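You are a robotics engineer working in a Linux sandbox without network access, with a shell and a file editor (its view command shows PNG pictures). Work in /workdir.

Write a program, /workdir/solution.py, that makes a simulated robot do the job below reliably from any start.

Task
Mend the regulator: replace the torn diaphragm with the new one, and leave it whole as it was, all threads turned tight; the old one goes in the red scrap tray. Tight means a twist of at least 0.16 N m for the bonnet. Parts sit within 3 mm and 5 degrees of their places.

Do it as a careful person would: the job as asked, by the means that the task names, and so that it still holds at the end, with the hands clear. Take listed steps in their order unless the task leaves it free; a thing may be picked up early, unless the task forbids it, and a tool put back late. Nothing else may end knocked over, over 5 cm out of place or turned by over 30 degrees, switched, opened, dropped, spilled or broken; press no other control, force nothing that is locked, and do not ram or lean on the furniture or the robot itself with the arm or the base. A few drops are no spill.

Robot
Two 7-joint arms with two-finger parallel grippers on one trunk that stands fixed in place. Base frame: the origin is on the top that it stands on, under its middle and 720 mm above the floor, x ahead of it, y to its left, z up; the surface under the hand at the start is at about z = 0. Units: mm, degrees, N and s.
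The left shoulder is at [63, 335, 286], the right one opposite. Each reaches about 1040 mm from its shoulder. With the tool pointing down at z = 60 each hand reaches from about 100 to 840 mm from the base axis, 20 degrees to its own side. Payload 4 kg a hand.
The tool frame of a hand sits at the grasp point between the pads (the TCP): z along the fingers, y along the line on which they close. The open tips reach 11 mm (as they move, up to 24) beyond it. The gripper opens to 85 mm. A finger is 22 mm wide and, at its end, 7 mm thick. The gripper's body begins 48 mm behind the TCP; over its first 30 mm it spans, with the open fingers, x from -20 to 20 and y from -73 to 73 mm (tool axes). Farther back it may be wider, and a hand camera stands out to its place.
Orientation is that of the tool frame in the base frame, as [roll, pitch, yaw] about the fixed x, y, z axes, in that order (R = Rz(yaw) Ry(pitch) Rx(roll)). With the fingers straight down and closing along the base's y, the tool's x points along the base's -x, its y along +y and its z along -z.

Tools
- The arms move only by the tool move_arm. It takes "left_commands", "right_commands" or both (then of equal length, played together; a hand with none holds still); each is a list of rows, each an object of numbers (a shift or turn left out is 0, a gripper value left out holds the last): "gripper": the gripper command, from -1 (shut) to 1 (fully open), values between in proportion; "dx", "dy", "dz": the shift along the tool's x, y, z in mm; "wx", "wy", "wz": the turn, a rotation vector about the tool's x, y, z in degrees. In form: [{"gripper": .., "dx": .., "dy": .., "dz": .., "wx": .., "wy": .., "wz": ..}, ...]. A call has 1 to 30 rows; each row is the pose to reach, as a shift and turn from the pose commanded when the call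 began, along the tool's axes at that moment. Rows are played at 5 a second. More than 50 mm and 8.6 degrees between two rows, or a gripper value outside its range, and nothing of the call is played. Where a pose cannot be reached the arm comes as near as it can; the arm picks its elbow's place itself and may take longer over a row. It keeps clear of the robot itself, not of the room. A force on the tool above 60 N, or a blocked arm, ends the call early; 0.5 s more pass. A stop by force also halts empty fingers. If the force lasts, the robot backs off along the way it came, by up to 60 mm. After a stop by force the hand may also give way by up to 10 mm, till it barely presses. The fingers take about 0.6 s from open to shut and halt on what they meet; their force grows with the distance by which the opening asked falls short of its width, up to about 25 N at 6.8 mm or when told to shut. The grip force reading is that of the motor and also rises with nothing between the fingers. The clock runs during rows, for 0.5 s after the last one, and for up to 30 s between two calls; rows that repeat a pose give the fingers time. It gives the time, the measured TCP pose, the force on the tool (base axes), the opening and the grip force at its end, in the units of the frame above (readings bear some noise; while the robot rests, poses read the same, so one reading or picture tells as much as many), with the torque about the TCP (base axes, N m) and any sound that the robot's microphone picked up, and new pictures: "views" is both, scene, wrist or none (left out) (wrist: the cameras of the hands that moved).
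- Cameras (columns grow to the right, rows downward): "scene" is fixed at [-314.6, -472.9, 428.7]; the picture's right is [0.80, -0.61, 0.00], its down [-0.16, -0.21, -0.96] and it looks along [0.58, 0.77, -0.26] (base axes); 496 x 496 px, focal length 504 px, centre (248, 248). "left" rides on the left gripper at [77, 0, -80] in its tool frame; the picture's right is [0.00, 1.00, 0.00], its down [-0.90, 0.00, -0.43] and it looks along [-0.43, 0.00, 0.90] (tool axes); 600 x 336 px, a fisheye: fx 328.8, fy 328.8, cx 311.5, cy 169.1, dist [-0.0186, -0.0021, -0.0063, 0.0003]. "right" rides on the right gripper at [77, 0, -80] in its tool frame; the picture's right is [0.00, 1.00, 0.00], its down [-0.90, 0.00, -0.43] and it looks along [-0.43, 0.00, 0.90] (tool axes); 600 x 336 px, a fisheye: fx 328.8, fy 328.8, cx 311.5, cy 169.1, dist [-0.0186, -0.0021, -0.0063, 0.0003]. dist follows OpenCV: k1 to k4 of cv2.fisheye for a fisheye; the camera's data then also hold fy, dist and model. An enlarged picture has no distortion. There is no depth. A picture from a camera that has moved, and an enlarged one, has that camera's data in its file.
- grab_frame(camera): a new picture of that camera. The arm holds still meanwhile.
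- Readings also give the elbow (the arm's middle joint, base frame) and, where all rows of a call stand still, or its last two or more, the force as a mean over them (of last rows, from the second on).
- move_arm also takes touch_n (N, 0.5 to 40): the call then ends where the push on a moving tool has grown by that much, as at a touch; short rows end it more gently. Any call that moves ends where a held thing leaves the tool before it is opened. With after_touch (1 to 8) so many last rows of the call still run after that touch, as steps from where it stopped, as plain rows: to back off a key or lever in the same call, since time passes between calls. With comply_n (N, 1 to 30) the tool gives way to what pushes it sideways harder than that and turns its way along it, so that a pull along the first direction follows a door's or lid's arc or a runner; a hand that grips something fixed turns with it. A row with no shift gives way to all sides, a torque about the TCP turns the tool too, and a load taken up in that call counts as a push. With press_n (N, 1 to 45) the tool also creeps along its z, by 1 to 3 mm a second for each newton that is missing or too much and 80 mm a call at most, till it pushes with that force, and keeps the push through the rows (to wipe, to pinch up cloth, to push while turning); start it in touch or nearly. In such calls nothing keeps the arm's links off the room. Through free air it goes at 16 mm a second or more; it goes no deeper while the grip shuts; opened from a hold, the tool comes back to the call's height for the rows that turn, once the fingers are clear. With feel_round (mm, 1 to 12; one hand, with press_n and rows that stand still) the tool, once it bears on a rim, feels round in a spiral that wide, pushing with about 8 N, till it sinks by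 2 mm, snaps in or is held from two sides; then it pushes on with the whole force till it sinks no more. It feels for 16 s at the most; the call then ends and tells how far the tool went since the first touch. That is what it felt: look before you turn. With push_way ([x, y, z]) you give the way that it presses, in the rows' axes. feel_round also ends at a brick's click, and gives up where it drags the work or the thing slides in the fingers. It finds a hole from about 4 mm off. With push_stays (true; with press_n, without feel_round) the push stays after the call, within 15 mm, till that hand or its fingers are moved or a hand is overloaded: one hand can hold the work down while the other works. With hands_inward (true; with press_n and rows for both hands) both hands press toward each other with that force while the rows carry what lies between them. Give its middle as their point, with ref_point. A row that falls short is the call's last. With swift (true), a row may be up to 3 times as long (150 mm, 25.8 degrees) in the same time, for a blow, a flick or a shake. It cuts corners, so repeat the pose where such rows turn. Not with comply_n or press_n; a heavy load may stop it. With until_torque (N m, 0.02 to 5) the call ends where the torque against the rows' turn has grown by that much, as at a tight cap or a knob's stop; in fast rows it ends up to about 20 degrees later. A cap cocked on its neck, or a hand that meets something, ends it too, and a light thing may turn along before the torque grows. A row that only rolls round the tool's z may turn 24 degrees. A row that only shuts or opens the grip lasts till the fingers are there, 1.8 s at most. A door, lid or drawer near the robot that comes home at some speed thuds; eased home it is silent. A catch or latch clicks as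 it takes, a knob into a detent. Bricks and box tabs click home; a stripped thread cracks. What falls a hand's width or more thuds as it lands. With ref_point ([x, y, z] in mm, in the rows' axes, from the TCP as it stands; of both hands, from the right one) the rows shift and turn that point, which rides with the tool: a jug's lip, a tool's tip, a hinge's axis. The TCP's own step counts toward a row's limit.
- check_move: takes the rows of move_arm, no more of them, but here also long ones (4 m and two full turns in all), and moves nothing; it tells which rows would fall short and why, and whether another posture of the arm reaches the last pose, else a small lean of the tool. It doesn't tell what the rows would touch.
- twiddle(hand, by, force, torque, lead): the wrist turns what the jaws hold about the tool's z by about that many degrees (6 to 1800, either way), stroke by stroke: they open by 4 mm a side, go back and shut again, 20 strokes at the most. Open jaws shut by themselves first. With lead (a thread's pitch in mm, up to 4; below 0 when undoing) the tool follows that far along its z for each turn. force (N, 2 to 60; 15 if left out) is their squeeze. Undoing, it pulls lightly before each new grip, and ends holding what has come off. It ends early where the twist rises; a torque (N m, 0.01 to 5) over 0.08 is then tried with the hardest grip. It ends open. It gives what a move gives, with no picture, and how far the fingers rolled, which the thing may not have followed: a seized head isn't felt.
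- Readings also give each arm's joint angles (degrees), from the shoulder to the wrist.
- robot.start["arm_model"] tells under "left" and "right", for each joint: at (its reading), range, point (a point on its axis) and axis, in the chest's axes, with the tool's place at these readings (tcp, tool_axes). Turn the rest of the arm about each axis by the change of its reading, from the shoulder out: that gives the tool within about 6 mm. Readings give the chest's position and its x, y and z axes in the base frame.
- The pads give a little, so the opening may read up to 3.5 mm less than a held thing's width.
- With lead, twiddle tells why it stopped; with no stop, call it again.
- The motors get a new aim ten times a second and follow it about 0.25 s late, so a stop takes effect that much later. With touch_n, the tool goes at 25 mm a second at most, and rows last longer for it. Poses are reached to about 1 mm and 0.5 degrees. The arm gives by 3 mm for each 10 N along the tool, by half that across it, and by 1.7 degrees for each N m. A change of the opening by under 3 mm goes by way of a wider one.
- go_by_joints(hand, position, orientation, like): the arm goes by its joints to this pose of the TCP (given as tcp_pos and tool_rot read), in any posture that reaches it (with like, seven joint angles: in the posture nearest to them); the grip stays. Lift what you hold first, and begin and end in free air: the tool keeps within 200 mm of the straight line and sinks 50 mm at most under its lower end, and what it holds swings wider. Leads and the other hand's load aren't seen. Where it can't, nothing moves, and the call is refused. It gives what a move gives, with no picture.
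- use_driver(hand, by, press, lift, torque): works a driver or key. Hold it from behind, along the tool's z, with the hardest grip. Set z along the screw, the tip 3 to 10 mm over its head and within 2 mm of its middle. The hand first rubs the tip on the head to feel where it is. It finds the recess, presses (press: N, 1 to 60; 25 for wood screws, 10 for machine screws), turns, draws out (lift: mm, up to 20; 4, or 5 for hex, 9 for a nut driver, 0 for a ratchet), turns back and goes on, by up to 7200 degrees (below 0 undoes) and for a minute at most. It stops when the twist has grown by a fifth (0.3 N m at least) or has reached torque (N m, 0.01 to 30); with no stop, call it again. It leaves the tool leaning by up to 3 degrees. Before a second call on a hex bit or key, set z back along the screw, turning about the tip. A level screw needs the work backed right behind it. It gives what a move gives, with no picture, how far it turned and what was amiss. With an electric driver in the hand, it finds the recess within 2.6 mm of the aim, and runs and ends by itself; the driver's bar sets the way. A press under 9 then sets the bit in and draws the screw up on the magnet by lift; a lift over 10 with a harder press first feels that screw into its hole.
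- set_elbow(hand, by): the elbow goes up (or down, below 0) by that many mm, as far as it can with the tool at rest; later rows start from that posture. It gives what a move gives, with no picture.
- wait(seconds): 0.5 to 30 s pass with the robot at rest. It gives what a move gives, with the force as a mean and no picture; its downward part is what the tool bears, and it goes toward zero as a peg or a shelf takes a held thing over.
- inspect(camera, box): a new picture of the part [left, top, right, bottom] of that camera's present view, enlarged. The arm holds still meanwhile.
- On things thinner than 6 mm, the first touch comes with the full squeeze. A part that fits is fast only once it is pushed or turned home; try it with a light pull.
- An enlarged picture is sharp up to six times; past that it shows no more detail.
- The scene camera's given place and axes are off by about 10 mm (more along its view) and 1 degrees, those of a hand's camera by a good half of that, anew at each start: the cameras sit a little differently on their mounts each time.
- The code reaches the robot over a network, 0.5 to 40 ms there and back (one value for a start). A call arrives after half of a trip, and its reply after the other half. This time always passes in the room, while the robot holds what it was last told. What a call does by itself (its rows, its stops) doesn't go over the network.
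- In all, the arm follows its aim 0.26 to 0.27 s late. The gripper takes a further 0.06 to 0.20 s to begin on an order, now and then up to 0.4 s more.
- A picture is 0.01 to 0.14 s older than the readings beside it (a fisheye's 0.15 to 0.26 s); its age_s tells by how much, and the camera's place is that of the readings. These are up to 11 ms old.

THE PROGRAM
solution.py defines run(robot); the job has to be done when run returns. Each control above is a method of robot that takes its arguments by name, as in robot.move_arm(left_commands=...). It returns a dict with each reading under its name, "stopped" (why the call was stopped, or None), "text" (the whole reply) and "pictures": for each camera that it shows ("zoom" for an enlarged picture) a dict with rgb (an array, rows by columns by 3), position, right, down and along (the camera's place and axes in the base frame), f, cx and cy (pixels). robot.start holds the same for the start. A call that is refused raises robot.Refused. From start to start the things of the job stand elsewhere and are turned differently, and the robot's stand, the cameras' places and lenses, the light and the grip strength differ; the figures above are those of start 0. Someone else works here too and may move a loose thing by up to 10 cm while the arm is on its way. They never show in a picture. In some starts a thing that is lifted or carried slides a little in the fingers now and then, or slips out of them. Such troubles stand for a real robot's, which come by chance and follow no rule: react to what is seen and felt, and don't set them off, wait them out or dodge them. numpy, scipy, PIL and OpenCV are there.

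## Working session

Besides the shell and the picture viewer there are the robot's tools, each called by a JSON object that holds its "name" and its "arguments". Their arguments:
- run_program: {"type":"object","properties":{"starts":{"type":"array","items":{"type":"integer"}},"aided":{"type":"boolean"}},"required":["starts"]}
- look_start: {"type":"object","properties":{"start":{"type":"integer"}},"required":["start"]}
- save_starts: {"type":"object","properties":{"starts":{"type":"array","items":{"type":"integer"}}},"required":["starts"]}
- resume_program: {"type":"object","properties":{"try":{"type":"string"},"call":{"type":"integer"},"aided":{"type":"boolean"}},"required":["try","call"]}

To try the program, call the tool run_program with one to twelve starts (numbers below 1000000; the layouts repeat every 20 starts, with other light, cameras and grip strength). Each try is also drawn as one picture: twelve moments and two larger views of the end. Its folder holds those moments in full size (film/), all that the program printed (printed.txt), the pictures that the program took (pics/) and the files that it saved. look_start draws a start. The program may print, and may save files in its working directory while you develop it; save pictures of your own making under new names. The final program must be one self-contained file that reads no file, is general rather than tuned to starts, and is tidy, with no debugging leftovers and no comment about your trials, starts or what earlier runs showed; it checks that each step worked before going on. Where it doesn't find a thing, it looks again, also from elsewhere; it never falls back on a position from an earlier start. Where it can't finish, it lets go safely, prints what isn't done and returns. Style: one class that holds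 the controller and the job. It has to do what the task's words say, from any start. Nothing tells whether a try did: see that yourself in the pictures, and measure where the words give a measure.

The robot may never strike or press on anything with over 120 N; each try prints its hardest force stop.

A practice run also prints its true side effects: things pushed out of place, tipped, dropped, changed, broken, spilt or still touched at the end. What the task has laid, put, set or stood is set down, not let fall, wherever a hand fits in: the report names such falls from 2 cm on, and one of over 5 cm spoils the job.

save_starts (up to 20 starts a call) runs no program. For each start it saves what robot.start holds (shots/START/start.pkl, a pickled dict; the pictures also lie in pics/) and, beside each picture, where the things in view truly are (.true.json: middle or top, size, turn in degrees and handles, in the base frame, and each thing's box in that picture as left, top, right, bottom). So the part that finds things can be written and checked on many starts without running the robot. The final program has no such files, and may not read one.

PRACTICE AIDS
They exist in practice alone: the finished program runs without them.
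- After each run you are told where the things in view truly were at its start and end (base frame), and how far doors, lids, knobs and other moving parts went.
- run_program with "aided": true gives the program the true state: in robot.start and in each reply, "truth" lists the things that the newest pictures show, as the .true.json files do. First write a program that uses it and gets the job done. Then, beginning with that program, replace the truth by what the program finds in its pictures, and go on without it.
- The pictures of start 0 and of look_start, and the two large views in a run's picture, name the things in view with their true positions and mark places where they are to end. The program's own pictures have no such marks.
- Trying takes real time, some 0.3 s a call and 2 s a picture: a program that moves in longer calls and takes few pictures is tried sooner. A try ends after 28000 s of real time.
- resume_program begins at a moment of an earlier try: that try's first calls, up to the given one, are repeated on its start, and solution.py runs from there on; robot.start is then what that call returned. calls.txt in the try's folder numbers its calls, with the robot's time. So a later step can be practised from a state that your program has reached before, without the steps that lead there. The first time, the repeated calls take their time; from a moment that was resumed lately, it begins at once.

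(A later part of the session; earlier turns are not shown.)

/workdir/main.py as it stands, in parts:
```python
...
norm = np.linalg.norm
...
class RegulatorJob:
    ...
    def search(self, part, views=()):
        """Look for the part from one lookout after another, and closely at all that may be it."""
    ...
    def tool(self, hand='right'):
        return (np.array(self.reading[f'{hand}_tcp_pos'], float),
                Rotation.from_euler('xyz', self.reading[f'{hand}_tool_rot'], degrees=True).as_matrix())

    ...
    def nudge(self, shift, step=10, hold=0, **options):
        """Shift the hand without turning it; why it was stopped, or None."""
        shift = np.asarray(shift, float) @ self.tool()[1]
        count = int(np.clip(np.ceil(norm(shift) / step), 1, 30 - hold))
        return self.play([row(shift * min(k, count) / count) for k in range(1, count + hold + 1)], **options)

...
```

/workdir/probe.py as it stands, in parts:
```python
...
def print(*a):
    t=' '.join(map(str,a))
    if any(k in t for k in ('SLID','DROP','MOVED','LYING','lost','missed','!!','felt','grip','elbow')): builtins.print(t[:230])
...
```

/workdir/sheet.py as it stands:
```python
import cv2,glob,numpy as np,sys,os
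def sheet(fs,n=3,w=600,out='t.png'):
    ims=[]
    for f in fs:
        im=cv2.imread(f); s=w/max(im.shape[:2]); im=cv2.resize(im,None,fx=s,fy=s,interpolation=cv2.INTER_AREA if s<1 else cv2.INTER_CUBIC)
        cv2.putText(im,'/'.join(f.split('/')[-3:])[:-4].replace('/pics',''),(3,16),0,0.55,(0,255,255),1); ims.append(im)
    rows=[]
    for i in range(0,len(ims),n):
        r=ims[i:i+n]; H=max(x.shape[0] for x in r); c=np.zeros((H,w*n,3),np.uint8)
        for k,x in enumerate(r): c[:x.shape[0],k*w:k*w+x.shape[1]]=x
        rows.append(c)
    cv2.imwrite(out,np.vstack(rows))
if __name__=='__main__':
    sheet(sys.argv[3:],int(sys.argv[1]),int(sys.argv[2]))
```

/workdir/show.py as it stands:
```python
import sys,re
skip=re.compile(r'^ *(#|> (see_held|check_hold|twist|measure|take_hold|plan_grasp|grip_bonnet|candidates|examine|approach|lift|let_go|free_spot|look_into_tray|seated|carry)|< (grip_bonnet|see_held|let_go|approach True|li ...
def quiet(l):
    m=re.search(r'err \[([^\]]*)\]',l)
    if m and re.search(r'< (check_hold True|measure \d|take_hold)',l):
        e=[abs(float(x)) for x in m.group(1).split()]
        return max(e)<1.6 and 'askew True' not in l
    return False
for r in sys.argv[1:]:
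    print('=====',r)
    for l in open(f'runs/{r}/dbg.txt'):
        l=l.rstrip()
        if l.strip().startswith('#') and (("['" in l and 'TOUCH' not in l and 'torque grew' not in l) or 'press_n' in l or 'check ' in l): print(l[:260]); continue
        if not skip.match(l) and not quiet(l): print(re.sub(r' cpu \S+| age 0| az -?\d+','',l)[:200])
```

{"name": "run_program", "arguments": {"starts": [17,20,23,26,28,29,30,32,34,36,38,39], "aided": true}}

```text
start 17: the program ran to its end; ended at 561 s after 408 calls; force stops 0; side effects: none; picture: runs/020_start17/film.png
truly, at the start (base frame, mm): diaphragm middle [182.0, -43.0, 11.0], turned -74.0 degrees; bonnet middle [295.0, 65.0, 88.0], turned -90.0 degrees; red scrap tray top [320.0, 230.0, 4.0], turned -90.0 degrees; regulator leaflet middle [569.0, 10.0, 133.0], turned -94.0 degrees; scrap tray middle [320.0, 230.0, 12.0], turned -90.0 degrees; pulse sensor middle [230.0, -230.0, 28.0], turned -90.0 degrees; dust cap middle [595.0, 600.0, 355.0], turned 0.0 degrees
truly, at the end (base frame, mm): diaphragm middle [295.0, 64.0, 69.0], turned -81.0 degrees; bonnet middle [295.0, 65.0, 88.0], turned 53.0 degrees; torn diaphragm middle [321.0, 231.0, 15.0], turned -84.0 degrees; red scrap tray top [320.0, 230.0, 4.0], turned -90.0 degrees; scrap tray middle [320.0, 230.0, 12.0], turned -90.0 degrees; regulator leaflet middle [569.0, 10.0, 133.0], turned -94.0 degrees; dust cap middle [595.0, 600.0, 355.0], turned 0.0 degrees; pulse sensor middle [230.0, -230.0, 28.0], turned -90.0 degrees
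The bonnet was tightened with 0.28 N m.
The regulator is mended.
calls 408 pics 53 clock 561.2

start 20: the program ran to its end; ended at 573 s after 426 calls; force stops 0; side effects: none; picture: runs/020_start20/film.png
truly, at the start (base frame, mm): diaphragm middle [77.0, 70.0, 11.0], turned -137.0 degrees; bonnet middle [295.0, 65.0, 88.0], turned -90.0 degrees; red scrap tray top [320.0, 230.0, 4.0], turned -90.0 degrees; dust cap middle [595.0, 600.0, 355.0], turned 0.0 degrees; regulator leaflet middle [593.0, 140.0, 133.0], turned -92.0 degrees; pulse sensor middle [230.0, -230.0, 28.0], turned -90.0 degrees; gas meter middle [660.0, 585.0, 220.0], turned 0.0 degrees; dust cap middle [725.0, 600.0, 355.0], turned 0.0 degrees; scrap tray middle [320.0, 230.0, 12.0], turned -90.0 degrees
truly, at the end (base frame, mm): diaphragm middle [296.0, 65.0, 69.0], turned -96.0 degrees; bonnet middle [295.0, 65.0, 88.0], turned 36.0 degrees; torn diaphragm middle [323.0, 232.0, 15.0], turned -84.0 degrees; red scrap tray top [320.0, 230.0, 4.0], turned -90.0 degrees; scrap tray middle [320.0, 230.0, 12.0], turned -90.0 degrees; dust cap middle [595.0, 600.0, 355.0], turned 0.0 degrees; regulator leaflet middle [593.0, 140.0, 133.0], turned -92.0 degrees; pulse sensor middle [230.0, -230.0, 28.0], turned -90.0 degrees
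The bonnet was tightened with 0.30 N m.
The regulator is mended.
calls 426 pics 68 clock 573.2

start 23: the program ran to its end; ended at 567 s after 426 calls; force stops 0; side effects: none; picture: runs/020_start23/film.png
truly, at the start (base frame, mm): diaphragm middle [224.0, 46.0, 11.0], turned -174.0 degrees; bonnet middle [295.0, 115.0, 88.0], turned -90.0 degrees; red scrap tray top [320.0, 280.0, 4.0], turned -90.0 degrees; dust cap middle [595.0, 650.0, 355.0], turned 0.0 degrees; gas meter middle [660.0, 635.0, 220.0], turned 0.0 degrees; regulator leaflet middle [540.0, 197.0, 133.0], turned -94.0 degrees; dust cap middle [725.0, 650.0, 355.0], turned 0.0 degrees; pulse sensor middle [230.0, -180.0, 28.0], turned -90.0 degrees; scrap tray middle [320.0, 280.0, 12.0], turned -90.0 degrees; yellow hose plug middle [144.0, 482.0, 8.0], turned -90.0 degrees
truly, at the end (base frame, mm): diaphragm middle [296.0, 115.0, 69.0], turned -179.0 degrees; bonnet middle [295.0, 115.0, 88.0], turned 57.0 degrees; torn diaphragm middle [323.0, 282.0, 15.0], turned -85.0 degrees; red scrap tray top [320.0, 280.0, 4.0], turned -90.0 degrees; regulator leaflet middle [540.0, 197.0, 133.0], turned -94.0 degrees; scrap tray middle [320.0, 280.0, 12.0], turned -90.0 degrees; dust cap middle [595.0, 650.0, 355.0], turned 0.0 degrees; pulse sensor middle [230.0, -180.0, 28.0], turned -90.0 degrees
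The bonnet was tightened with 0.27 N m.
The regulator is mended.
calls 426 pics 53 clock 566.8

start 26: the program ran to its end; ended at 617 s after 453 calls; force stops 0; side effects: none; picture: runs/020_start26/film.png
truly, at the start (base frame, mm): diaphragm middle [181.0, 10.0, 11.0], turned 87.0 degrees; bonnet middle [295.0, 65.0, 88.0], turned -90.0 degrees; red scrap tray top [320.0, 230.0, 4.0], turned -90.0 degrees; regulator leaflet middle [547.0, 43.0, 133.0], turned -74.0 degrees; pulse sensor middle [230.0, -230.0, 28.0], turned -90.0 degrees; scrap tray middle [320.0, 230.0, 12.0], turned -90.0 degrees; yellow hose plug middle [144.0, 432.0, 8.0], turned -90.0 degrees
truly, at the end (base frame, mm): diaphragm middle [295.0, 65.0, 69.0], turned 151.0 degrees; bonnet middle [295.0, 65.0, 88.0], turned 32.0 degrees; torn diaphragm middle [321.0, 232.0, 15.0], turned -85.0 degrees; red scrap tray top [320.0, 230.0, 4.0], turned -90.0 degrees; regulator leaflet middle [547.0, 43.0, 133.0], turned -74.0 degrees; scrap tray middle [320.0, 230.0, 12.0], turned -90.0 degrees; dust cap middle [595.0, 600.0, 355.0], turned 0.0 degrees; pulse sensor middle [230.0, -230.0, 28.0], turned -90.0 degrees
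The bonnet was tightened with 0.29 N m.
The regulator is mended.
calls 453 pics 70 clock 617.5

start 28: the program ran to its end; ended at 520 s after 385 calls; force stops 0; side effects: none; picture: runs/020_start28/film.png
truly, at the start (base frame, mm): diaphragm middle [79.0, -19.0, 11.0], turned 89.0 degrees; bonnet middle [245.0, 115.0, 88.0], turned -90.0 degrees; red scrap tray top [270.0, 280.0, 4.0], turned -90.0 degrees; dust cap middle [545.0, 650.0, 355.0], turned 0.0 degrees; regulator leaflet middle [481.0, 189.0, 133.0], turned -82.0 degrees; gas meter middle [610.0, 635.0, 220.0], turned 0.0 degrees; pulse sensor middle [180.0, -180.0, 28.0], turned -90.0 degrees; scrap tray middle [270.0, 280.0, 12.0], turned -90.0 degrees
truly, at the end (base frame, mm): diaphragm middle [245.0, 115.0, 69.0], turned 161.0 degrees; bonnet middle [245.0, 115.0, 88.0], turned 27.0 degrees; torn diaphragm middle [271.0, 281.0, 15.0], turned -117.0 degrees; red scrap tray top [270.0, 280.0, 4.0], turned -90.0 degrees; dust cap middle [545.0, 650.0, 355.0], turned 0.0 degrees; regulator leaflet middle [481.0, 189.0, 133.0], turned -82.0 degrees; scrap tray middle [270.0, 280.0, 12.0], turned -90.0 degrees; pulse sensor middle [180.0, -180.0, 28.0], turned -90.0 degrees; gas meter middle [610.0, 635.0, 220.0], turned 0.0 degrees
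The bonnet was tightened with 0.28 N m.
The regulator is mended.
calls 385 pics 53 clock 519.6

start 29: the program ran to its end; ended at 596 s after 425 calls; force stops 0; side effects: none; picture: runs/020_start29/film.png
truly, at the start (base frame, mm): diaphragm middle [288.0, -121.0, 11.0], turned -61.0 degrees; bonnet middle [245.0, 65.0, 88.0], turned -90.0 degrees; red scrap tray top [270.0, 230.0, 4.0], turned -90.0 degrees; dust cap middle [545.0, 600.0, 355.0], turned 0.0 degrees; regulator leaflet middle [482.0, 97.0, 133.0], turned -80.0 degrees; gas meter middle [610.0, 585.0, 220.0], turned 0.0 degrees; dust cap middle [675.0, 600.0, 355.0], turned 0.0 degrees; scrap tray middle [270.0, 230.0, 12.0], turned -90.0 degrees
truly, at the end (base frame, mm): diaphragm middle [244.0, 65.0, 69.0], turned -69.0 degrees; bonnet middle [245.0, 65.0, 88.0], turned 32.0 degrees; torn diaphragm middle [271.0, 232.0, 15.0], turned -86.0 degrees; red scrap tray top [270.0, 230.0, 4.0], turned -90.0 degrees; dust cap middle [545.0, 600.0, 355.0], turned 0.0 degrees; regulator leaflet middle [482.0, 97.0, 133.0], turned -80.0 degrees; scrap tray middle [270.0, 230.0, 12.0], turned -90.0 degrees; pulse sensor middle [180.0, -230.0, 28.0], turned -90.0 degrees; dust cap middle [675.0, 600.0, 355.0], turned 0.0 degrees; gas meter middle [610.0, 585.0, 220.0], turned 0.0 degrees
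The bonnet was tightened with 0.28 N m.
The regulator is mended.
calls 425 pics 75 clock 595.7

start 30: the program ran to its end; ended at 566 s after 426 calls; force stops 0; side effects: none; picture: runs/020_start30/film.png
truly, at the start (base frame, mm): diaphragm middle [360.0, 121.0, 11.0], turned 158.0 degrees; bonnet middle [295.0, 115.0, 88.0], turned -90.0 degrees; red scrap tray top [320.0, 280.0, 4.0], turned -90.0 degrees; dust cap middle [595.0, 650.0, 355.0], turned 0.0 degrees; gas meter middle [660.0, 635.0, 220.0], turned 0.0 degrees; regulator leaflet middle [573.0, 79.0, 133.0], turned -91.0 degrees; pulse sensor middle [230.0, -180.0, 28.0], turned -90.0 degrees; scrap tray middle [320.0, 280.0, 12.0], turned -90.0 degrees
truly, at the end (base frame, mm): bonnet middle [295.0, 115.0, 88.0], turned 54.0 degrees; torn diaphragm middle [321.0, 281.0, 15.0], turned -85.0 degrees; red scrap tray top [320.0, 280.0, 4.0], turned -90.0 degrees; scrap tray middle [320.0, 280.0, 12.0], turned -90.0 degrees; regulator leaflet middle [573.0, 79.0, 133.0], turned -91.0 degrees; dust cap middle [595.0, 650.0, 355.0], turned 0.0 degrees; pulse sensor middle [230.0, -180.0, 28.0], turned -90.0 degrees
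The bonnet was tightened with 0.30 N m.
The regulator is mended.
calls 426 pics 64 clock 565.8

start 32: the program ran to its end; ended at 507 s after 370 calls; force stops 0; side effects: none; picture: runs/020_start32/film.png
truly, at the start (base frame, mm): diaphragm middle [192.0, 71.0, 11.0], turned -163.0 degrees; bonnet middle [295.0, 65.0, 88.0], turned -90.0 degrees; red scrap tray top [320.0, 230.0, 4.0], turned -90.0 degrees; regulator leaflet middle [565.0, 9.0, 133.0], turned -75.0 degrees; dust cap middle [595.0, 600.0, 355.0], turned 0.0 degrees; pulse sensor middle [230.0, -230.0, 28.0], turned -90.0 degrees; scrap tray middle [320.0, 230.0, 12.0], turned -90.0 degrees; gas meter middle [660.0, 585.0, 220.0], turned 0.0 degrees
truly, at the end (base frame, mm): diaphragm middle [296.0, 65.0, 69.0], turned 124.0 degrees; bonnet middle [295.0, 65.0, 88.0], turned 35.0 degrees; torn diaphragm middle [321.0, 232.0, 15.0], turned -84.0 degrees; red scrap tray top [320.0, 230.0, 4.0], turned -90.0 degrees; scrap tray middle [320.0, 230.0, 12.0], turned -90.0 degrees; dust cap middle [595.0, 600.0, 355.0], turned 0.0 degrees; regulator leaflet middle [565.0, 9.0, 133.0], turned -75.0 degrees; pulse sensor middle [230.0, -230.0, 28.0], turned -90.0 degrees
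The bonnet was tightened with 0.29 N m.
The regulator is mended.
calls 370 pics 53 clock 507.3

start 34: the program ran to its end; ended at 520 s after 377 calls; force stops 0; side effects: none; picture: runs/020_start34/film.png
truly, at the start (base frame, mm): diaphragm middle [111.0, 61.0, 11.0], turned -9.0 degrees; bonnet middle [295.0, 65.0, 88.0], turned -90.0 degrees; red scrap tray top [320.0, 230.0, 4.0], turned -90.0 degrees; regulator leaflet middle [540.0, -2.0, 133.0], turned -96.0 degrees; scrap tray middle [320.0, 230.0, 12.0], turned -90.0 degrees; pulse sensor middle [230.0, -230.0, 28.0], turned -90.0 degrees
truly, at the end (base frame, mm): diaphragm middle [296.0, 65.0, 69.0], turned -1.0 degrees; bonnet middle [295.0, 65.0, 88.0], turned 35.0 degrees; torn diaphragm middle [322.0, 232.0, 15.0], turned -84.0 degrees; red scrap tray top [320.0, 230.0, 4.0], turned -90.0 degrees; regulator leaflet middle [540.0, -2.0, 133.0], turned -96.0 degrees; scrap tray middle [320.0, 230.0, 12.0], turned -90.0 degrees; pulse sensor middle [230.0, -230.0, 28.0], turned -90.0 degrees
The bonnet was tightened with 0.30 N m.
The regulator is mended.
calls 377 pics 53 clock 519.9

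start 36: the program ran to its end; ended at 596 s after 430 calls; force stops 0; side effects: none; picture: runs/020_start36/film.png
truly, at the start (base frame, mm): diaphragm middle [291.0, -139.0, 11.0], turned -115.0 degrees; bonnet middle [295.0, 65.0, 88.0], turned -90.0 degrees; red scrap tray top [320.0, 230.0, 4.0], turned -90.0 degrees; dust cap middle [595.0, 600.0, 355.0], turned 0.0 degrees; regulator leaflet middle [542.0, 57.0, 133.0], turned -85.0 degrees; gas meter middle [660.0, 585.0, 220.0], turned 0.0 degrees; dust cap middle [725.0, 600.0, 355.0], turned 0.0 degrees; pulse sensor middle [230.0, -230.0, 28.0], turned -90.0 degrees; scrap tray middle [320.0, 230.0, 12.0], turned -90.0 degrees
truly, at the end (base frame, mm): diaphragm middle [295.0, 65.0, 69.0], turned -96.0 degrees; bonnet middle [295.0, 65.0, 88.0], turned 40.0 degrees; torn diaphragm middle [321.0, 231.0, 15.0], turned -81.0 degrees; red scrap tray top [320.0, 230.0, 4.0], turned -90.0 degrees; regulator leaflet middle [542.0, 57.0, 133.0], turned -85.0 degrees; scrap tray middle [320.0, 230.0, 12.0], turned -90.0 degrees; dust cap middle [595.0, 600.0, 355.0], turned 0.0 degrees; pulse sensor middle [230.0, -230.0, 28.0], turned -90.0 degrees
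The bonnet was tightened with 0.28 N m.
The regulator is mended.
calls 430 pics 64 clock 596.3

start 38: the program ran to its end; ended at 531 s after 390 calls; force stops 0; side effects: none; picture: runs/020_start38/film.png
truly, at the start (base frame, mm): diaphragm middle [301.0, 75.0, 11.0], turned 74.0 degrees; bonnet middle [295.0, 165.0, 88.0], turned -90.0 degrees; red scrap tray top [320.0, 330.0, 4.0], turned -90.0 degrees; regulator leaflet middle [550.0, 202.0, 133.0], turned -97.0 degrees; gas meter middle [660.0, 685.0, 220.0], turned 0.0 degrees; dust cap middle [725.0, 700.0, 355.0], turned 0.0 degrees; scrap tray middle [320.0, 330.0, 12.0], turned -90.0 degrees; pulse sensor middle [230.0, -130.0, 28.0], turned -90.0 degrees
truly, at the end (base frame, mm): diaphragm middle [295.0, 165.0, 69.0], turned 80.0 degrees; bonnet middle [295.0, 165.0, 88.0], turned 36.0 degrees; torn diaphragm middle [320.0, 331.0, 15.0], turned -56.0 degrees; red scrap tray top [320.0, 330.0, 4.0], turned -90.0 degrees; regulator leaflet middle [550.0, 202.0, 133.0], turned -97.0 degrees; scrap tray middle [320.0, 330.0, 12.0], turned -90.0 degrees; pulse sensor middle [230.0, -130.0, 28.0], turned -90.0 degrees
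The bonnet was tightened with 0.28 N m.
The regulator is mended.
calls 390 pics 53 clock 531.2

start 39: the program ran to its end; ended at 543 s after 393 calls; force stops 0; side effects: none; picture: runs/020_start39/film.png
truly, at the start (base frame, mm): diaphragm middle [335.0, 110.0, 11.0], turned -96.0 degrees; bonnet middle [245.0, 65.0, 88.0], turned -90.0 degrees; red scrap tray top [270.0, 230.0, 4.0], turned -90.0 degrees; gas meter middle [610.0, 585.0, 220.0], turned 0.0 degrees; dust cap middle [675.0, 600.0, 355.0], turned 0.0 degrees; regulator leaflet middle [536.0, 72.0, 133.0], turned -93.0 degrees; pulse sensor middle [180.0, -230.0, 28.0], turned -90.0 degrees; scrap tray middle [270.0, 230.0, 12.0], turned -90.0 degrees
truly, at the end (base frame, mm): diaphragm middle [244.0, 65.0, 69.0], turned -89.0 degrees; bonnet middle [245.0, 65.0, 88.0], turned 28.0 degrees; torn diaphragm middle [268.0, 231.0, 15.0], turned -116.0 degrees; red scrap tray top [270.0, 230.0, 4.0], turned -90.0 degrees; scrap tray middle [270.0, 230.0, 12.0], turned -90.0 degrees; regulator leaflet middle [536.0, 72.0, 133.0], turned -93.0 degrees; pulse sensor middle [180.0, -230.0, 28.0], turned -90.0 degrees; dust cap middle [675.0, 600.0, 355.0], turned 0.0 degrees; gas meter middle [610.0, 585.0, 220.0], turned 0.0 degrees
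The bonnet was tightened with 0.27 N m.
The regulator is mended.
calls 393 pics 56 clock 543.4
```

```bash
cd /workdir && cat > ev.py <<'E'
import sys,re,glob
import numpy as np
for d in sorted(sum([glob.glob(f'runs/{a}_start*') for a in sys.argv[1:]],[]),key=lambda d:int(d.split('start')[1])):
    L=open(d+'/dbg.txt').read().split('\n'); ev=[]; part=None; ask=False; fm=0; step=''
    for l in L:
        t=l.strip()
        if l.startswith('> '): step=l[2:].strip()
        m=re.match(r'> (pick|take_hold) (\w+)',t)
        if m: part=m.group(2); ask=False
        m=re.search(r' F\[([^\]]*)\]',t)
        if m: fm=max(fm,np.linalg.norm([float(x) for x in m.group(1).split(',')]))
        if 'left the tool' in t: ev.append(f'SLIP:{part}@{t.split()[0]}')
        if 'out of reach' in t: ev.append('short'+t.split()[0])
        if 'press_n' in t: ev.append('feel')
        if 'sound' in t or 'thud' in t or 'heard' in t: ev.append('sound'+t.split()[0])
        if t.startswith('< check_hold') and 'askew True' in t and not ask: ask=True; ev.append(f'slide:{part}'+re.search(r'grasp (\[.*?\])',t).group(1).replace('  ',' '))
        if t.startswith('> search') and step!='survey': ev.append('search:'+t.split()[2])
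        if t.startswith('< pick False'): ev.append('pickF:'+str(part))
        if t.startswith('< approach False'): ev.append('apprF')
        if t.startswith('< install False'): ev.append('instF:'+str(part))
        if t.startswith('< set_down False'): ev.append('setF:'+str(part))
        if t.startswith('DROP'): ev.append(t[:22])
        m=re.search(r'err \[([^\]]*)\] age 0',t)
        if m and re.match(r'< (check_hold True|take_hold|seated True)',t):
            e=np.array([float(x) for x in m.group(1).split()])
            if abs(e).max()>2.5: ev.append(f'ERR{e.round().astype(int).tolist()}')
    print(d[5:],f'Fmax {fm:.0f}',' '.join(ev))
E
python ev.py 020
```

```text
020_start17 Fmax 7 short#2 slide:bonnet[ 1.1 18.2 -0.4] feel
020_start20 Fmax 6 short#2 pickF:new search:new slide:spring[ 1.3 21.3 1.8] instF:spring
020_start23 Fmax 7 feel
020_start26 Fmax 12 short#2 slide:spring[ 0.3 25.1 4.1] ERR[1, 2, 3] ERR[3, 0, 3] ERR[2, 1, 3] pickF:new search:new feel slide:bonnet[-0.6 30.7 -0.3] instF:bonnet
020_start28 Fmax 6 slide:spring[ 0. 19.4 10.3] ERR[0, 0, 3] ERR[0, 0, 3]
020_start29 Fmax 8 short#2 slide:bonnet[-0.3 22.1 -0.1] instF:bonnet slide:bonnet[-0.6 21.6 0.1] instF:bonnet
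020_start30 Fmax 7 slide:spring[ 2.3 16.8 3.9] ERR[1, 2, 3] ERR[1, 3, 4] instF:spring ERR[1, 3, 4] ERR[1, 3, 3] ERR[1, 3, 4]
020_start32 Fmax 5 short#2
020_start34 Fmax 7 short#2
020_start36 Fmax 7 ERR[0, 1, 3] ERR[0, 0, 3] slide:bonnet[-0.2 24. -0.2] instF:bonnet
020_start38 Fmax 5 
020_start39 Fmax 6 sound#120 pickF:spring search:spring slide:spring[-1.5 18.1 60.2] ERR[0, 3, 2] ERR[0, -2, 3]
```

```bash
cd /workdir && grep "#2 " runs/020_start20/dbg.txt | cut -c1-400; echo; grep -n -B12 -A22 "#120 " runs/020_start39/dbg.txt | cut -c1-250
```

```text
  #2 move n0  t3.5 [374.3, -36.1, 320.5] [180.0, 0.0, 180.0] F[0.4, 0.2, -0.9] T-0.01 op85.0 ['left hand out of reach, approached as far as the arm can: row 6 (row 6: joint 6, 7 at its end (1 is at the shoulder); short by 5.0 mm and 0.0 degrees)']

147-      #116 inspect pic14
148-    < see_held [ 0.4 19.5 -0. ] pose <[244.6  65.3  56. ] tilt 0 az -114> TRUE mid [245.0, 65.0, 93.0] tilt 0 err [-0.4  0.1  0. ] age 0 grasp [ 0.6 18.6 -0.2] askew False cpu 0.5
149-  < take_hold None pose <[244.6  65.3  56. ] tilt 0 az -114> TRUE mid [245.0, 65.0, 93.0] tilt 0 err [-0.4  0.1  0. ] age 0 grasp [ 0.6 18.6 -0.2] askew False cpu 0.5
150-  #117 move n7 {'touch_n': 6} t176.9 [243.4, 63.2, 122.7] [-179.8, 0.1, 155.3] F[-0.4, 0.6, -1.5] T0.01 op32.9 
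151-< unscrew None cpu 0.7
152-> clear bonnet
153-  > free_spot 
154-  < free_spot [[245. -55.] -123.36] cpu 0.0
155-  > set_down [245. -55.] 0 -123.36
156-    > carry [245. -55.] 18 -123.36
157-      > lift 
158-        #119 move n4 {'touch_n': 12} t178.3 [244.8, 63.8, 143.1] [-179.9, 0.1, 155.3] F[-0.1, -0.2, -0.9] T0.04 op32.9 
159:        #120 move n5  t179.8 [245.1, 63.7, 184.5] [-179.8, 0.1, 155.3] F[-0.2, -0.3, -1.0] T-0.01 op32.9 ['heard: thud']
160-        > check_hold 
161-          > see_held 
162-            #121 inspect pic15
163-          < see_held [ 0.8 19.3  0.8] pose <[244.5  63.8 128.9] tilt 0 az 39> TRUE mid [245.0, 64.0, 166.0] tilt 1 err [-0.4 -0.1 -0.1] age 0 grasp [ 0.6 18.6 -0.2] askew False cpu 0.6
164-        < check_hold True pose <[244.5  63.8 128.9] tilt 0 az 39> TRUE mid [245.0, 64.0, 166.0] tilt 1 err [-0.4 -0.1 -0.1] age 0 grasp [ 0.6 18.6 -0.2] askew False cpu 0.6
165-      < lift True cpu 0.6
166-      #122 move n16  t184.2 [243.8, -54.7, 183.2] [-179.8, 0.0, 56.9] F[-0.5, 0.9, -0.6] T0.04 op32.9 
167-      > check_hold 
168-        > see_held 
169-          #123 inspect pic16
170-        < see_held [ 0.1 18.5  0.5] pose <[244.  -54.  127.6] tilt 0 az -78> TRUE mid [244.0, -54.0, 164.0] tilt 0 err [ 0.1 -0.2  0.6] age 0 grasp [ 0.6 18.6 -0.2] askew False cpu 0.7
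171-      < check_hold True pose <[244.  -54.  127.6] tilt 0 az -78> TRUE mid [244.0, -54.0, 164.0] tilt 0 err [ 0.1 -0.2  0.6] age 0 grasp [ 0.6 18.6 -0.2] askew False cpu 0.7
172-      #124 move n2  t185.8 [244.2, -56.1, 183.2] [179.9, -0.4, 56.4] F[-0.6, 0.2, -1.5] T-0.02 op32.9 
173-      #125 move n24 {'touch_n': 4} t191.1 [243.3, -56.2, 74.1] [179.9, -0.4, 56.4] F[-0.2, -0.6, -0.6] T0.02 op32.9 
174-      > check_hold 
175-        > see_held 
176-          #126 inspect pic17
177-        < see_held [ 0.  18.3  0.4] pose <[244.  -55.3  18.5] tilt 1 az -133> TRUE mid [244.0, -56.0, 56.0] tilt 0 err [-0.3  0.4 -0.5] age 0 grasp [ 0.6 18.6 -0.2] askew False cpu 0.6
178-      < check_hold True pose <[244.  -55.3  18.5] tilt 1 az -133> TRUE mid [244.0, -56.0, 56.0] tilt 0 err [-0.3  0.4 -0.5] age 0 grasp [ 0.6 18.6 -0.2] askew False cpu 0.6
179-    < carry True cpu 1.9
180-    #127 move n2 {'touch_n': 3} t192.6 [245.9, -55.5, 68.7] [179.9, 0.4, 56.9] F[0.1, -0.1, -1.2] T-0.03 op32.9 
181-    #128 move n14 {'touch_n': 2.5} t195.1 [245.8, -55.0, 56.1] [179.8, 0.4, 56.9] F[0.6, -0.5, -0.2] T-0.01 op32.9 ['TOUCH']
```

```bash
cd /workdir && for s in 17 23 26; do grep -B16 -A5 "press_n" runs/020_start$s/dbg.txt | grep -v "see_held\|inspect" | cut -c1-270 | sed 's/^ *//' ; echo; done
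```

```text
#231 move n2  t328.8 [295.9, 64.6, 97.9] [-180.0, 0.1, 59.9] F[0.2, 0.6, 0.0] T0.03 op12.0 
#232 move n2  t329.7 [295.9, 66.0, 97.9] [-180.0, 0.1, 59.9] F[0.4, 0.1, -0.3] T0.04 op12.0 
#233 move n2  t330.7 [296.0, 66.0, 98.0] [-180.0, 0.1, 59.9] F[-0.1, 0.0, 0.4] T-0.01 op12.0 
#234 move n2  t331.6 [295.6, 64.6, 98.5] [-180.0, 0.0, 59.9] F[-0.7, 0.1, 0.0] T-0.01 op12.0 
#235 move n8 {'touch_n': 5} t333.5 [295.6, 65.2, 91.8] [-180.0, 0.1, 59.9] F[-0.8, 0.2, -0.2] T-0.01 op12.0 ['TOUCH']
#236 move n2  t334.4 [296.1, 63.8, 93.8] [-180.0, 0.0, 59.9] F[0.3, -0.4, 0.4] T-0.01 op12.0 
#237 move n2  t335.4 [295.3, 64.7, 93.3] [-180.0, 0.1, 59.9] F[0.2, -1.0, -0.6] T-0.01 op12.0 
#238 move n2  t336.3 [296.1, 65.3, 93.3] [-180.0, 0.1, 59.9] F[0.3, 0.2, 0.1] T0.0 op12.0 
#239 move n5 {'touch_n': 5} t337.6 [295.9, 65.6, 92.2] [-180.0, 0.1, 59.9] F[0.2, 1.1, 0.2] T-0.02 op12.0 ['TOUCH']
#240 move n2  t338.6 [296.0, 65.6, 93.3] [-180.0, 0.0, 59.9] F[0.0, 0.7, -0.2] T0.0 op12.0 
#241 move n2  t339.5 [296.7, 65.0, 94.0] [-180.0, 0.1, 59.9] F[0.2, 0.3, 0.1] T-0.02 op12.0 
#242 move n2  t340.4 [295.3, 64.9, 94.0] [-180.0, 0.1, 59.9] F[0.6, 0.0, -0.5] T-0.03 op12.0 
#243 move n2  t341.3 [295.3, 64.9, 93.9] [-180.0, 0.1, 59.9] F[0.4, 0.5, 0.1] T0.02 op12.0 
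#244 move n2  t342.3 [295.3, 64.9, 93.9] [-180.0, 0.1, 59.9] F[0.3, 0.3, 0.8] T0.0 op12.0 
#245 move n2  t343.2 [296.7, 65.0, 94.8] [-180.0, 0.1, 59.9] F[0.2, 0.2, -0.1] T0.0 op12.0 
#246 move n6 {'touch_n': 5} t344.7 [296.4, 65.4, 93.0] [-180.0, 0.1, 59.9] F[-0.4, -0.1, 0.4] T-0.02 op12.0 ['TOUCH']
#247 move n3 {'press_n': 10, 'feel_round': 3} t354.6 [294.7, 66.0, 89.8] [179.5, -0.2, 60.6] F[0.4, -1.0, 0.9] T0.02 op12.0 ['the right tool went since the first touch: [-1.4, 0.2, -2.5]', 'stopped in row 3 (right hand): it sank and bears again, or is held from two 
#248 move n2  t355.6 [295.5, 65.5, 89.8] [179.5, -0.2, 60.5] F[-0.1, 0.1, 0.5] T0.01 op12.0 
#249 move n2  t356.5 [295.4, 65.6, 89.8] [179.5, -0.2, 60.6] F[0.5, -0.9, 0.7] T0.03 op12.0 
#250 move n2  t357.4 [295.4, 65.7, 89.8] [179.5, -0.2, 60.6] F[0.3, -0.1, 0.1] T0.05 op12.0 
#251 move n2  t358.3 [295.3, 65.3, 89.9] [179.6, -0.4, 60.5] F[-0.1, 2.1, -0.7] T-0.01 op12.0 
#252 move n2  t359.3 [295.4, 65.3, 89.9] [179.6, -0.4, 60.5] F[1.0, 2.3, 0.2] T-0.02 op12.0 

#236 move n2  t322.9 [294.7, 113.8, 99.6] [-179.9, 0.0, 62.2] F[-0.9, 0.0, 0.1] T0.02 op12.0 
#237 move n2  t323.8 [295.3, 113.0, 99.6] [-179.9, 0.0, 62.2] F[-0.1, 0.2, -1.3] T0.01 op12.0 
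#238 move n2  t324.7 [295.2, 114.5, 99.2] [-179.9, 0.0, 62.2] F[-0.9, 1.0, 0.1] T0.02 op12.0 
#239 move n8 {'touch_n': 5} t326.4 [295.4, 114.7, 93.7] [-179.9, 0.1, 62.2] F[-0.3, -0.9, 0.4] T-0.02 op12.0 ['TOUCH']
#240 move n2  t327.3 [295.5, 115.0, 95.7] [-179.9, 0.0, 62.2] F[-0.1, -0.2, -0.6] T-0.02 op12.0 
#241 move n2  t328.3 [295.1, 114.5, 95.6] [-179.9, 0.0, 62.2] F[-0.8, 0.1, 0.0] T-0.01 op12.0 
#242 move n2  t329.2 [295.6, 113.5, 95.7] [-179.9, 0.0, 62.2] F[1.2, 0.4, -0.1] T-0.03 op12.0 
#243 move n2  t330.1 [295.5, 113.5, 95.6] [-179.9, 0.0, 62.2] F[-0.8, 0.3, -0.2] T0.0 op12.0 
#244 move n2  t331.1 [294.7, 114.4, 95.5] [-179.9, 0.0, 62.2] F[0.4, -0.6, -0.2] T0.03 op12.0 
#245 move n2  t332.0 [294.8, 114.3, 95.5] [-179.9, 0.0, 62.2] F[-0.1, -0.9, 0.2] T-0.02 op12.0 
#246 move n6 {'touch_n': 5} t333.4 [295.5, 114.4, 93.6] [-179.9, 0.1, 62.2] F[-0.1, 0.3, 0.2] T0.0 op12.0 ['TOUCH']
#247 move n2  t334.3 [296.3, 113.8, 95.5] [-179.9, 0.0, 62.2] F[-0.7, 0.8, -0.2] T0.0 op12.0 
#248 move n2  t335.2 [295.4, 114.4, 96.5] [-179.9, 0.0, 62.2] F[0.0, -0.5, -0.7] T0.03 op12.0 
#249 move n2  t336.1 [294.8, 113.5, 95.3] [-179.9, 0.0, 62.2] F[-0.4, -0.3, -0.2] T-0.01 op12.0 
#250 move n2  t337.0 [295.4, 114.4, 96.2] [-179.9, 0.0, 62.2] F[-0.3, 0.8, 0.2] T0.01 op12.0 
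#251 move n6 {'touch_n': 5} t338.5 [295.4, 114.2, 93.4] [-179.9, 0.1, 62.2] F[-1.0, -1.3, 1.0] T-0.01 op12.0 ['TOUCH']
#252 move n3 {'press_n': 10, 'feel_round': 3} t350.1 [294.7, 112.6, 91.1] [-179.6, -0.9, 62.8] F[0.2, 1.0, 0.5] T0.02 op12.0 ['the right tool went since the first touch: [-0.5, -1.6, -2.4]', 'stopped in row 3 (right hand): it sank and bears again, or is held from tw
#253 move n2  t351.0 [295.2, 113.0, 91.0] [-179.6, -0.8, 62.8] F[-0.8, -0.5, 0.7] T0.01 op12.0 
#254 move n2  t351.9 [295.2, 113.1, 91.1] [-179.6, -0.8, 62.8] F[-1.3, -0.2, 0.6] T0.0 op12.0 
#255 move n2  t352.9 [295.3, 113.7, 90.9] [-179.5, -0.8, 62.8] F[-1.7, -1.7, 1.0] T-0.03 op12.0 
> let_go 122
#256 move n2  t354.2 [296.3, 114.1, 91.0] [-179.5, -0.8, 62.8] F[0.2, 0.7, -0.5] T0.01 op30.8 

#270 move n2  t369.9 [295.2, 66.2, 123.8] [-179.9, -0.1, 59.5] F[0.4, -0.5, 0.2] T0.01 op19.9 
#271 move n2  t370.8 [295.7, 64.9, 124.1] [-179.9, -0.1, 59.5] F[0.0, 0.1, -0.3] T-0.03 op19.9 
#272 move n2  t371.7 [295.7, 64.9, 124.0] [-179.9, -0.1, 59.5] F[0.7, -0.1, -0.5] T0.0 op19.9 
#273 move n2  t372.6 [294.8, 65.1, 123.8] [-179.9, -0.1, 59.5] F[0.3, -0.5, 0.4] T0.03 op19.9 
#274 move n17 {'touch_n': 5} t376.4 [295.6, 64.3, 104.0] [-179.9, 0.0, 59.5] F[0.1, 0.1, -0.2] T0.01 op19.9 ['TOUCH']
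#275 move n2  t377.3 [296.0, 65.7, 105.5] [-179.9, -0.1, 59.5] F[-0.1, -0.6, -0.2] T0.0 op19.9 
#276 move n2  t378.3 [294.6, 64.8, 106.4] [-179.9, -0.1, 59.5] F[0.0, 0.3, -0.8] T0.0 op19.9 
#277 move n2  t379.2 [294.8, 65.8, 105.1] [-179.9, 0.0, 59.5] F[0.3, 0.3, -0.3] T0.01 op19.9 
#278 move n2  t380.1 [295.9, 65.5, 105.8] [-179.9, -0.1, 59.5] F[0.6, 0.1, 0.3] T0.02 op19.9 
#279 move n2  t381.0 [294.6, 65.0, 105.9] [-179.9, -0.1, 59.5] F[-0.3, 1.3, -1.2] T0.03 op19.9 
#280 move n2  t382.0 [295.9, 65.7, 105.6] [-179.9, 0.0, 59.5] F[0.5, 0.0, -0.6] T-0.01 op19.9 
#281 move n5 {'touch_n': 5} t383.4 [296.0, 65.1, 104.1] [-179.9, 0.0, 59.5] F[0.2, -0.7, 0.2] T0.01 op19.9 ['TOUCH']
#282 move n2  t384.3 [295.8, 65.0, 104.9] [-179.9, -0.1, 59.5] F[0.4, 0.2, 0.1] T-0.02 op19.9 
#283 move n2  t385.3 [294.3, 65.3, 106.0] [-179.9, -0.1, 59.5] F[-0.5, 0.4, 0.5] T-0.01 op19.9 
#284 move n2  t386.2 [295.5, 65.1, 106.1] [-179.9, -0.1, 59.5] F[0.1, 0.7, 0.3] T0.02 op19.9 
#285 move n5 {'touch_n': 5} t387.7 [295.3, 64.9, 104.1] [-179.9, 0.0, 59.5] F[0.7, -0.7, 0.4] T-0.03 op19.9 ['TOUCH']
#286 move n3 {'press_n': 10, 'feel_round': 3} t404.8 [295.4, 62.8, 103.9] [-180.0, -0.6, 60.5] F[3.1, 1.2, 6.8] T0.0 op19.9 ['the right tool went since the first touch: [0.0, -2.0, -0.1]']
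#287 move n2  t405.8 [295.3, 62.8, 103.9] [179.8, -0.6, 60.0] F[1.2, 0.9, 6.2] T0.01 op19.9 
#288 move n2  t406.7 [295.3, 62.9, 103.9] [179.7, -0.4, 59.9] F[1.9, -0.9, 6.9] T0.02 op19.9 
#289 move n2  t407.6 [295.3, 63.0, 103.9] [179.7, -0.2, 59.9] F[0.8, -2.8, 7.4] T0.01 op19.9 
#290 move n2  t408.5 [295.0, 64.0, 103.9] [179.5, -0.1, 59.9] F[1.3, -4.2, 8.8] T-0.02 op19.9 
#291 move n2  t409.4 [295.0, 64.2, 103.9] [179.5, 0.1, 59.9] F[2.5, -5.3, 8.8] T0.04 op19.9 
```

```bash
cd /workdir && sed -n 128,146p runs/020_start39/dbg.txt | cut -c1-200; python show.py 020_start39 | sed -n '/> clear spring/,/> scrap/p' | cut -c1-210; ls runs/020_start39/pics/*.png | sed -n 16,23p | xargs python sheet.py 4 330
```

```text
    #102 move n2  t154.2 [244.5, 64.7, 109.3] [179.5, 0.1, -24.6] F[0.0, 1.0, 0.7] T0.03 op51.7 
    #103 move n3  t155.8 [244.7, 65.1, 109.4] [179.6, 0.1, -24.6] F[0.3, 0.3, 0.5] T0.0 op32.7 
  < grip_bonnet None cpu 0.0
  #104 move n12  t158.8 [245.2, 65.6, 110.3] [-179.8, 0.0, 155.4] F[0.4, -0.8, -0.9] T0.02 op32.7 
  > grip_bonnet 55.65 -90
    #105 move n2  t160.2 [245.2, 65.6, 110.2] [-179.7, 0.0, 155.3] F[0.3, 0.2, 0.1] T-0.06 op51.9 
    #106 move n8  t163.3 [244.2, 66.2, 110.4] [179.9, 0.2, -24.6] F[-1.2, 0.3, -0.3] T0.01 op51.9 
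    #107 move n2  t164.2 [245.2, 64.3, 109.8] [179.8, 0.2, -24.4] F[-0.4, 0.0, 0.5] T0.02 op51.9 
    #108 move n2  t165.1 [245.1, 64.4, 109.8] [179.8, 0.2, -24.4] F[-0.5, -0.6, 1.4] T-0.02 op51.9 
    #109 move n2  t166.1 [243.8, 64.1, 111.1] [179.8, 0.2, -24.4] F[-0.2, 0.6, 0.8] T-0.01 op51.9 
    #110 move n2  t167.0 [243.7, 65.4, 111.1] [179.8, 0.2, -24.4] F[-0.1, -0.5, -0.4] T0.01 op51.9 
    #111 move n2  t167.9 [243.8, 65.2, 109.9] [179.8, 0.2, -24.4] F[-0.2, 0.4, -0.3] T0.02 op51.9 
    #112 move n2  t168.9 [245.0, 64.7, 111.1] [179.8, 0.2, -24.4] F[-0.5, 0.0, -0.8] T-0.02 op51.9 
    #113 move n2  t169.8 [244.3, 63.5, 111.1] [179.8, 0.2, -24.4] F[0.4, -0.5, -0.8] T-0.01 op51.9 
    #114 move n3  t171.3 [244.6, 64.5, 111.3] [180.0, -0.1, -24.3] F[0.8, 2.8, -0.5] T0.01 op32.9 
  < grip_bonnet None cpu 0.0
  #115 move n12  t174.4 [245.0, 64.8, 111.6] [179.7, 0.2, 155.7] F[1.5, 2.5, -0.2] T-0.02 op32.9 
  > take_hold bonnet <[244.4  64.8  56. ] tilt 0 az 0>
    > see_held 
> clear spring
  > pick spring
    < plan_grasp <grasp [244.4  64.8 103. ] twist 0 w20 tilt 0 True>
    < measure None pose <[244.4  64.8  63. ] tilt 0> TRUE mid [315.0, 74.0, 10.0] tilt 90 err [-70.6  -9.2  73. ] age 16
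  < pick False
  > search spring
    < candidates [<[316.1  77.4 -15.2] tilt 0 s0.43>]
    < examine <[318.9  92.7  10.5] tilt 86> pose <[318.9  92.7  10.5] tilt 86> TRUE mid [315.0, 74.0, 10.0] tilt 90 err [-0.6 -0.7  1.9]
  < search <[318.9  92.7  10.5] tilt 86> pose <[318.9  92.7  10.5] tilt 86> TRUE mid [315.0, 74.0, 10.0] tilt 90 err [-0.6 -0.7  1.9]
  > pick spring
    < plan_grasp <grasp [316.7  83.2  29.2] twist 18 w20 tilt -25 True>
    < measure 2.26 pose <[310.2  56.2  10.1] tilt 85> TRUE mid [315.0, 74.0, 10.0] tilt 90 err [-0.2  1.5  1.9]
    < plan_grasp <grasp [317.   84.8  28.3] twist 18 w20 tilt -25 True>
    < measure 1.10 pose <[310.4  57.2  10.3] tilt 85> TRUE mid [315.0, 74.0, 10.0] tilt 90 err [-0.2  2.6  1.9]
    < take_hold None pose <[310.8  57.1  10.3] tilt 85> TRUE mid [315.0, 74.0, 10.0] tilt 90 err [0.4 2.5 1.9] grasp [-1.5 18.1 60.2] askew True
  < pick True
  < free_spot [[360.  30.] -89.38]
  > set_down [360.  30.] 0 -89.38
        < check_hold True pose <[310.8  57.6 114.4] tilt 85> TRUE mid [315.0, 74.0, 114.0] tilt 90 err [0.4 3.  2. ] grasp [-1.5 18.1 60.2] askew True
      < check_hold True pose <[361.5  12.  116.5] tilt 60> TRUE mid [361.0, 28.0, 124.0] tilt 115 err [0.2 1.3 2.5] grasp [-1.5 18.1 60.2] askew True
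      < check_hold True pose <[358.2  29.8  17.7] tilt 0> TRUE mid [358.0, 32.0, 35.0] tilt 175 err [ 0.3 -2.2  2.7] grasp [-1.5 18.1 60.2] askew True
  < set_down True
< clear None
> scrap
```

View /workdir/t.png

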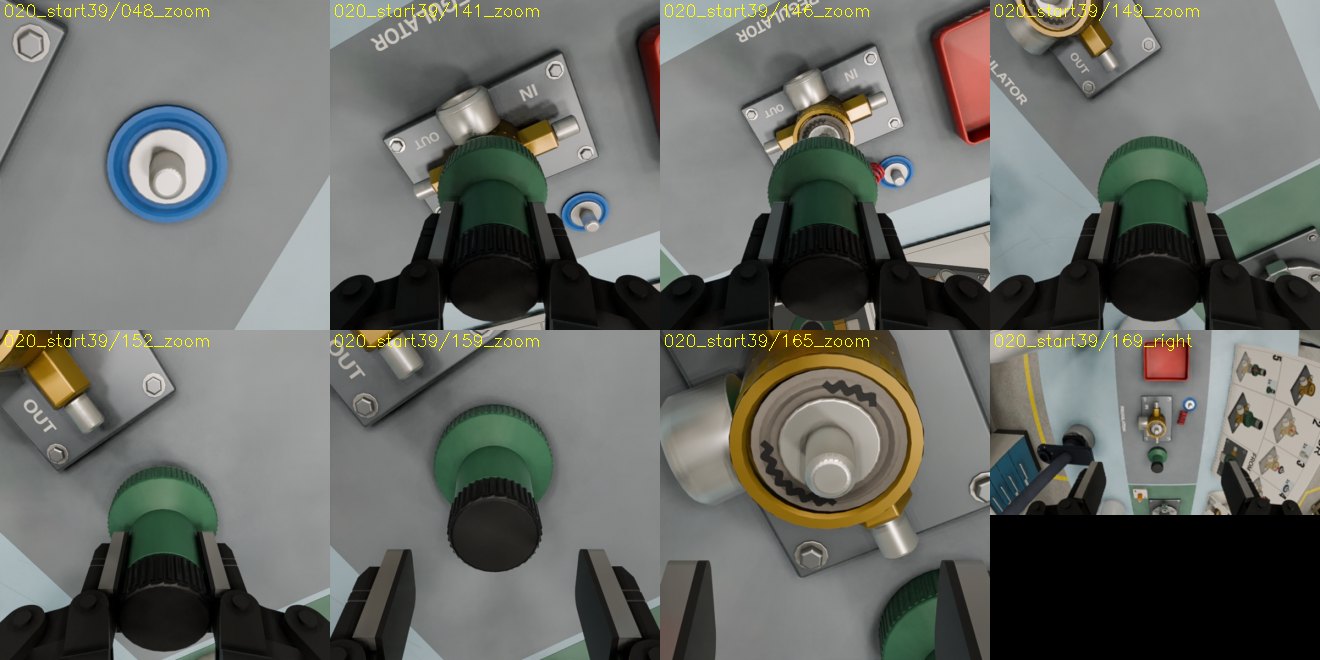

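```bash
cd /workdir && cat > w1.py <<'E'
def _SCRIPT(job, spy):
    for k in range(8):
        seen = {}
        for c in ('scene', 'right'):
            for t in spy.grab_frame(camera=c).get('truth') or []: seen[t['name']] = t
        print(job.tool()[0], job.reading['right_contact_force'], {n: (seen[n]['centre'], seen[n].get('tilt')) for n in ('bonnet', 'range spring', 'torn diaphragm') if n in seen})
        job.nudge([0, 0, 5], step=5)
    spy.inspect(camera='scene', box=[150, 200, 350, 400])
E
cat main.py dbg.py w1.py > solution.py; sed -n 116,121p runs/020_start39/calls.txt
```

```text
116 174.4 s inspect
117 176.9 s move_arm
118 176.9 s check_move
119 178.3 s move_arm
120 179.8 s move_arm
121 179.8 s inspect
```

{"name": "resume_program", "arguments": {"try": "020_start39", "call": 119, "aided": true}}

```text
start 39: the program ran to its end; ended at 186 s after 27 calls; force stops 0; side effects: rg bonnet is still touched; picture: runs/021_start39/film.png
truly, at the start (base frame, mm): diaphragm middle [335.0, 110.0, 11.0], turned -96.0 degrees; bonnet middle [245.0, 65.0, 88.0], turned -90.0 degrees; red scrap tray top [270.0, 230.0, 4.0], turned -90.0 degrees; gas meter middle [610.0, 585.0, 220.0], turned 0.0 degrees; dust cap middle [675.0, 600.0, 355.0], turned 0.0 degrees; regulator leaflet middle [536.0, 72.0, 133.0], turned -93.0 degrees; pulse sensor middle [180.0, -230.0, 28.0], turned -90.0 degrees; scrap tray middle [270.0, 230.0, 12.0], turned -90.0 degrees
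truly, at the end (base frame, mm): diaphragm middle [335.0, 110.0, 11.0], turned -96.0 degrees; range spring middle [245.0, 65.0, 83.0], turned -90.0 degrees; bonnet middle [245.0, 65.0, 164.0], turned 111.0 degrees; torn diaphragm middle [245.0, 65.0, 69.0], turned -90.0 degrees; red scrap tray top [270.0, 230.0, 4.0], turned -90.0 degrees; scrap tray middle [270.0, 230.0, 12.0], turned -90.0 degrees; regulator leaflet middle [536.0, 72.0, 133.0], turned -93.0 degrees; pulse sensor middle [180.0, -230.0, 28.0], turned -90.0 degrees; yellow hose plug middle [94.0, 432.0, 8.0], turned -90.0 degrees; dust cap middle [675.0, 600.0, 355.0], turned 0.0 degrees; gas meter middle [610.0, 585.0, 220.0], turned 0.0 degrees
[244.9  63.4 142.3] [-1.1, -0.4, -1.5] {'bonnet': ([245.0, 63.0, 123.0], 0), 'range spring': ([245.0, 65.0, 83.0], 0), 'torn diaphragm': ([245.0, 65.0, 69.0], 0)}
[245.5  64.6 149.1] [0.4, -0.5, -1.4] {'bonnet': ([246.0, 65.0, 130.0], 0), 'range spring': ([245.0, 65.0, 83.0], 0), 'torn diaphragm': ([245.0, 65.0, 69.0], 0)}
[244.7  63.3 153.5] [0.4, 0.3, -1.7] {'bonnet': ([245.0, 63.0, 134.0], 0), 'range spring': ([245.0, 65.0, 83.0], 0), 'torn diaphragm': ([245.0, 65.0, 69.0], 0)}
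[244.3  63.9 158.3] [-0.1, -0.6, -1.0] {'bonnet': ([245.0, 64.0, 139.0], 0), 'range spring': ([245.0, 65.0, 83.0], 0), 'torn diaphragm': ([245.0, 65.0, 69.0], 0)}
[244.2  63.7 163.9] [-0.6, 0.7, -0.5] {'bonnet': ([244.0, 64.0, 145.0], 0), 'range spring': ([245.0, 65.0, 83.0], 0), 'torn diaphragm': ([245.0, 65.0, 69.0], 0)}
[243.9  64.7 169. ] [0.3, 1.0, -1.6] {'bonnet': ([244.0, 64.0, 150.0], 0), 'range spring': ([245.0, 65.0, 83.0], 0), 'torn diaphragm': ([245.0, 65.0, 69.0], 0)}
[243.7  64.4 174. ] [0.2, -0.7, -1.5] {'bonnet': ([244.0, 64.0, 155.0], 0), 'range spring': ([245.0, 65.0, 83.0], 0), 'torn diaphragm': ([245.0, 65.0, 69.0], 0)}
[243.7  64.3 178.9] [-0.2, -0.3, -0.7] {'bonnet': ([244.0, 64.0, 160.0], 0), 'range spring': ([245.0, 65.0, 83.0], 0), 'torn diaphragm': ([245.0, 65.0, 69.0], 0)}
calls 25 pics 17 clock 185.5
```

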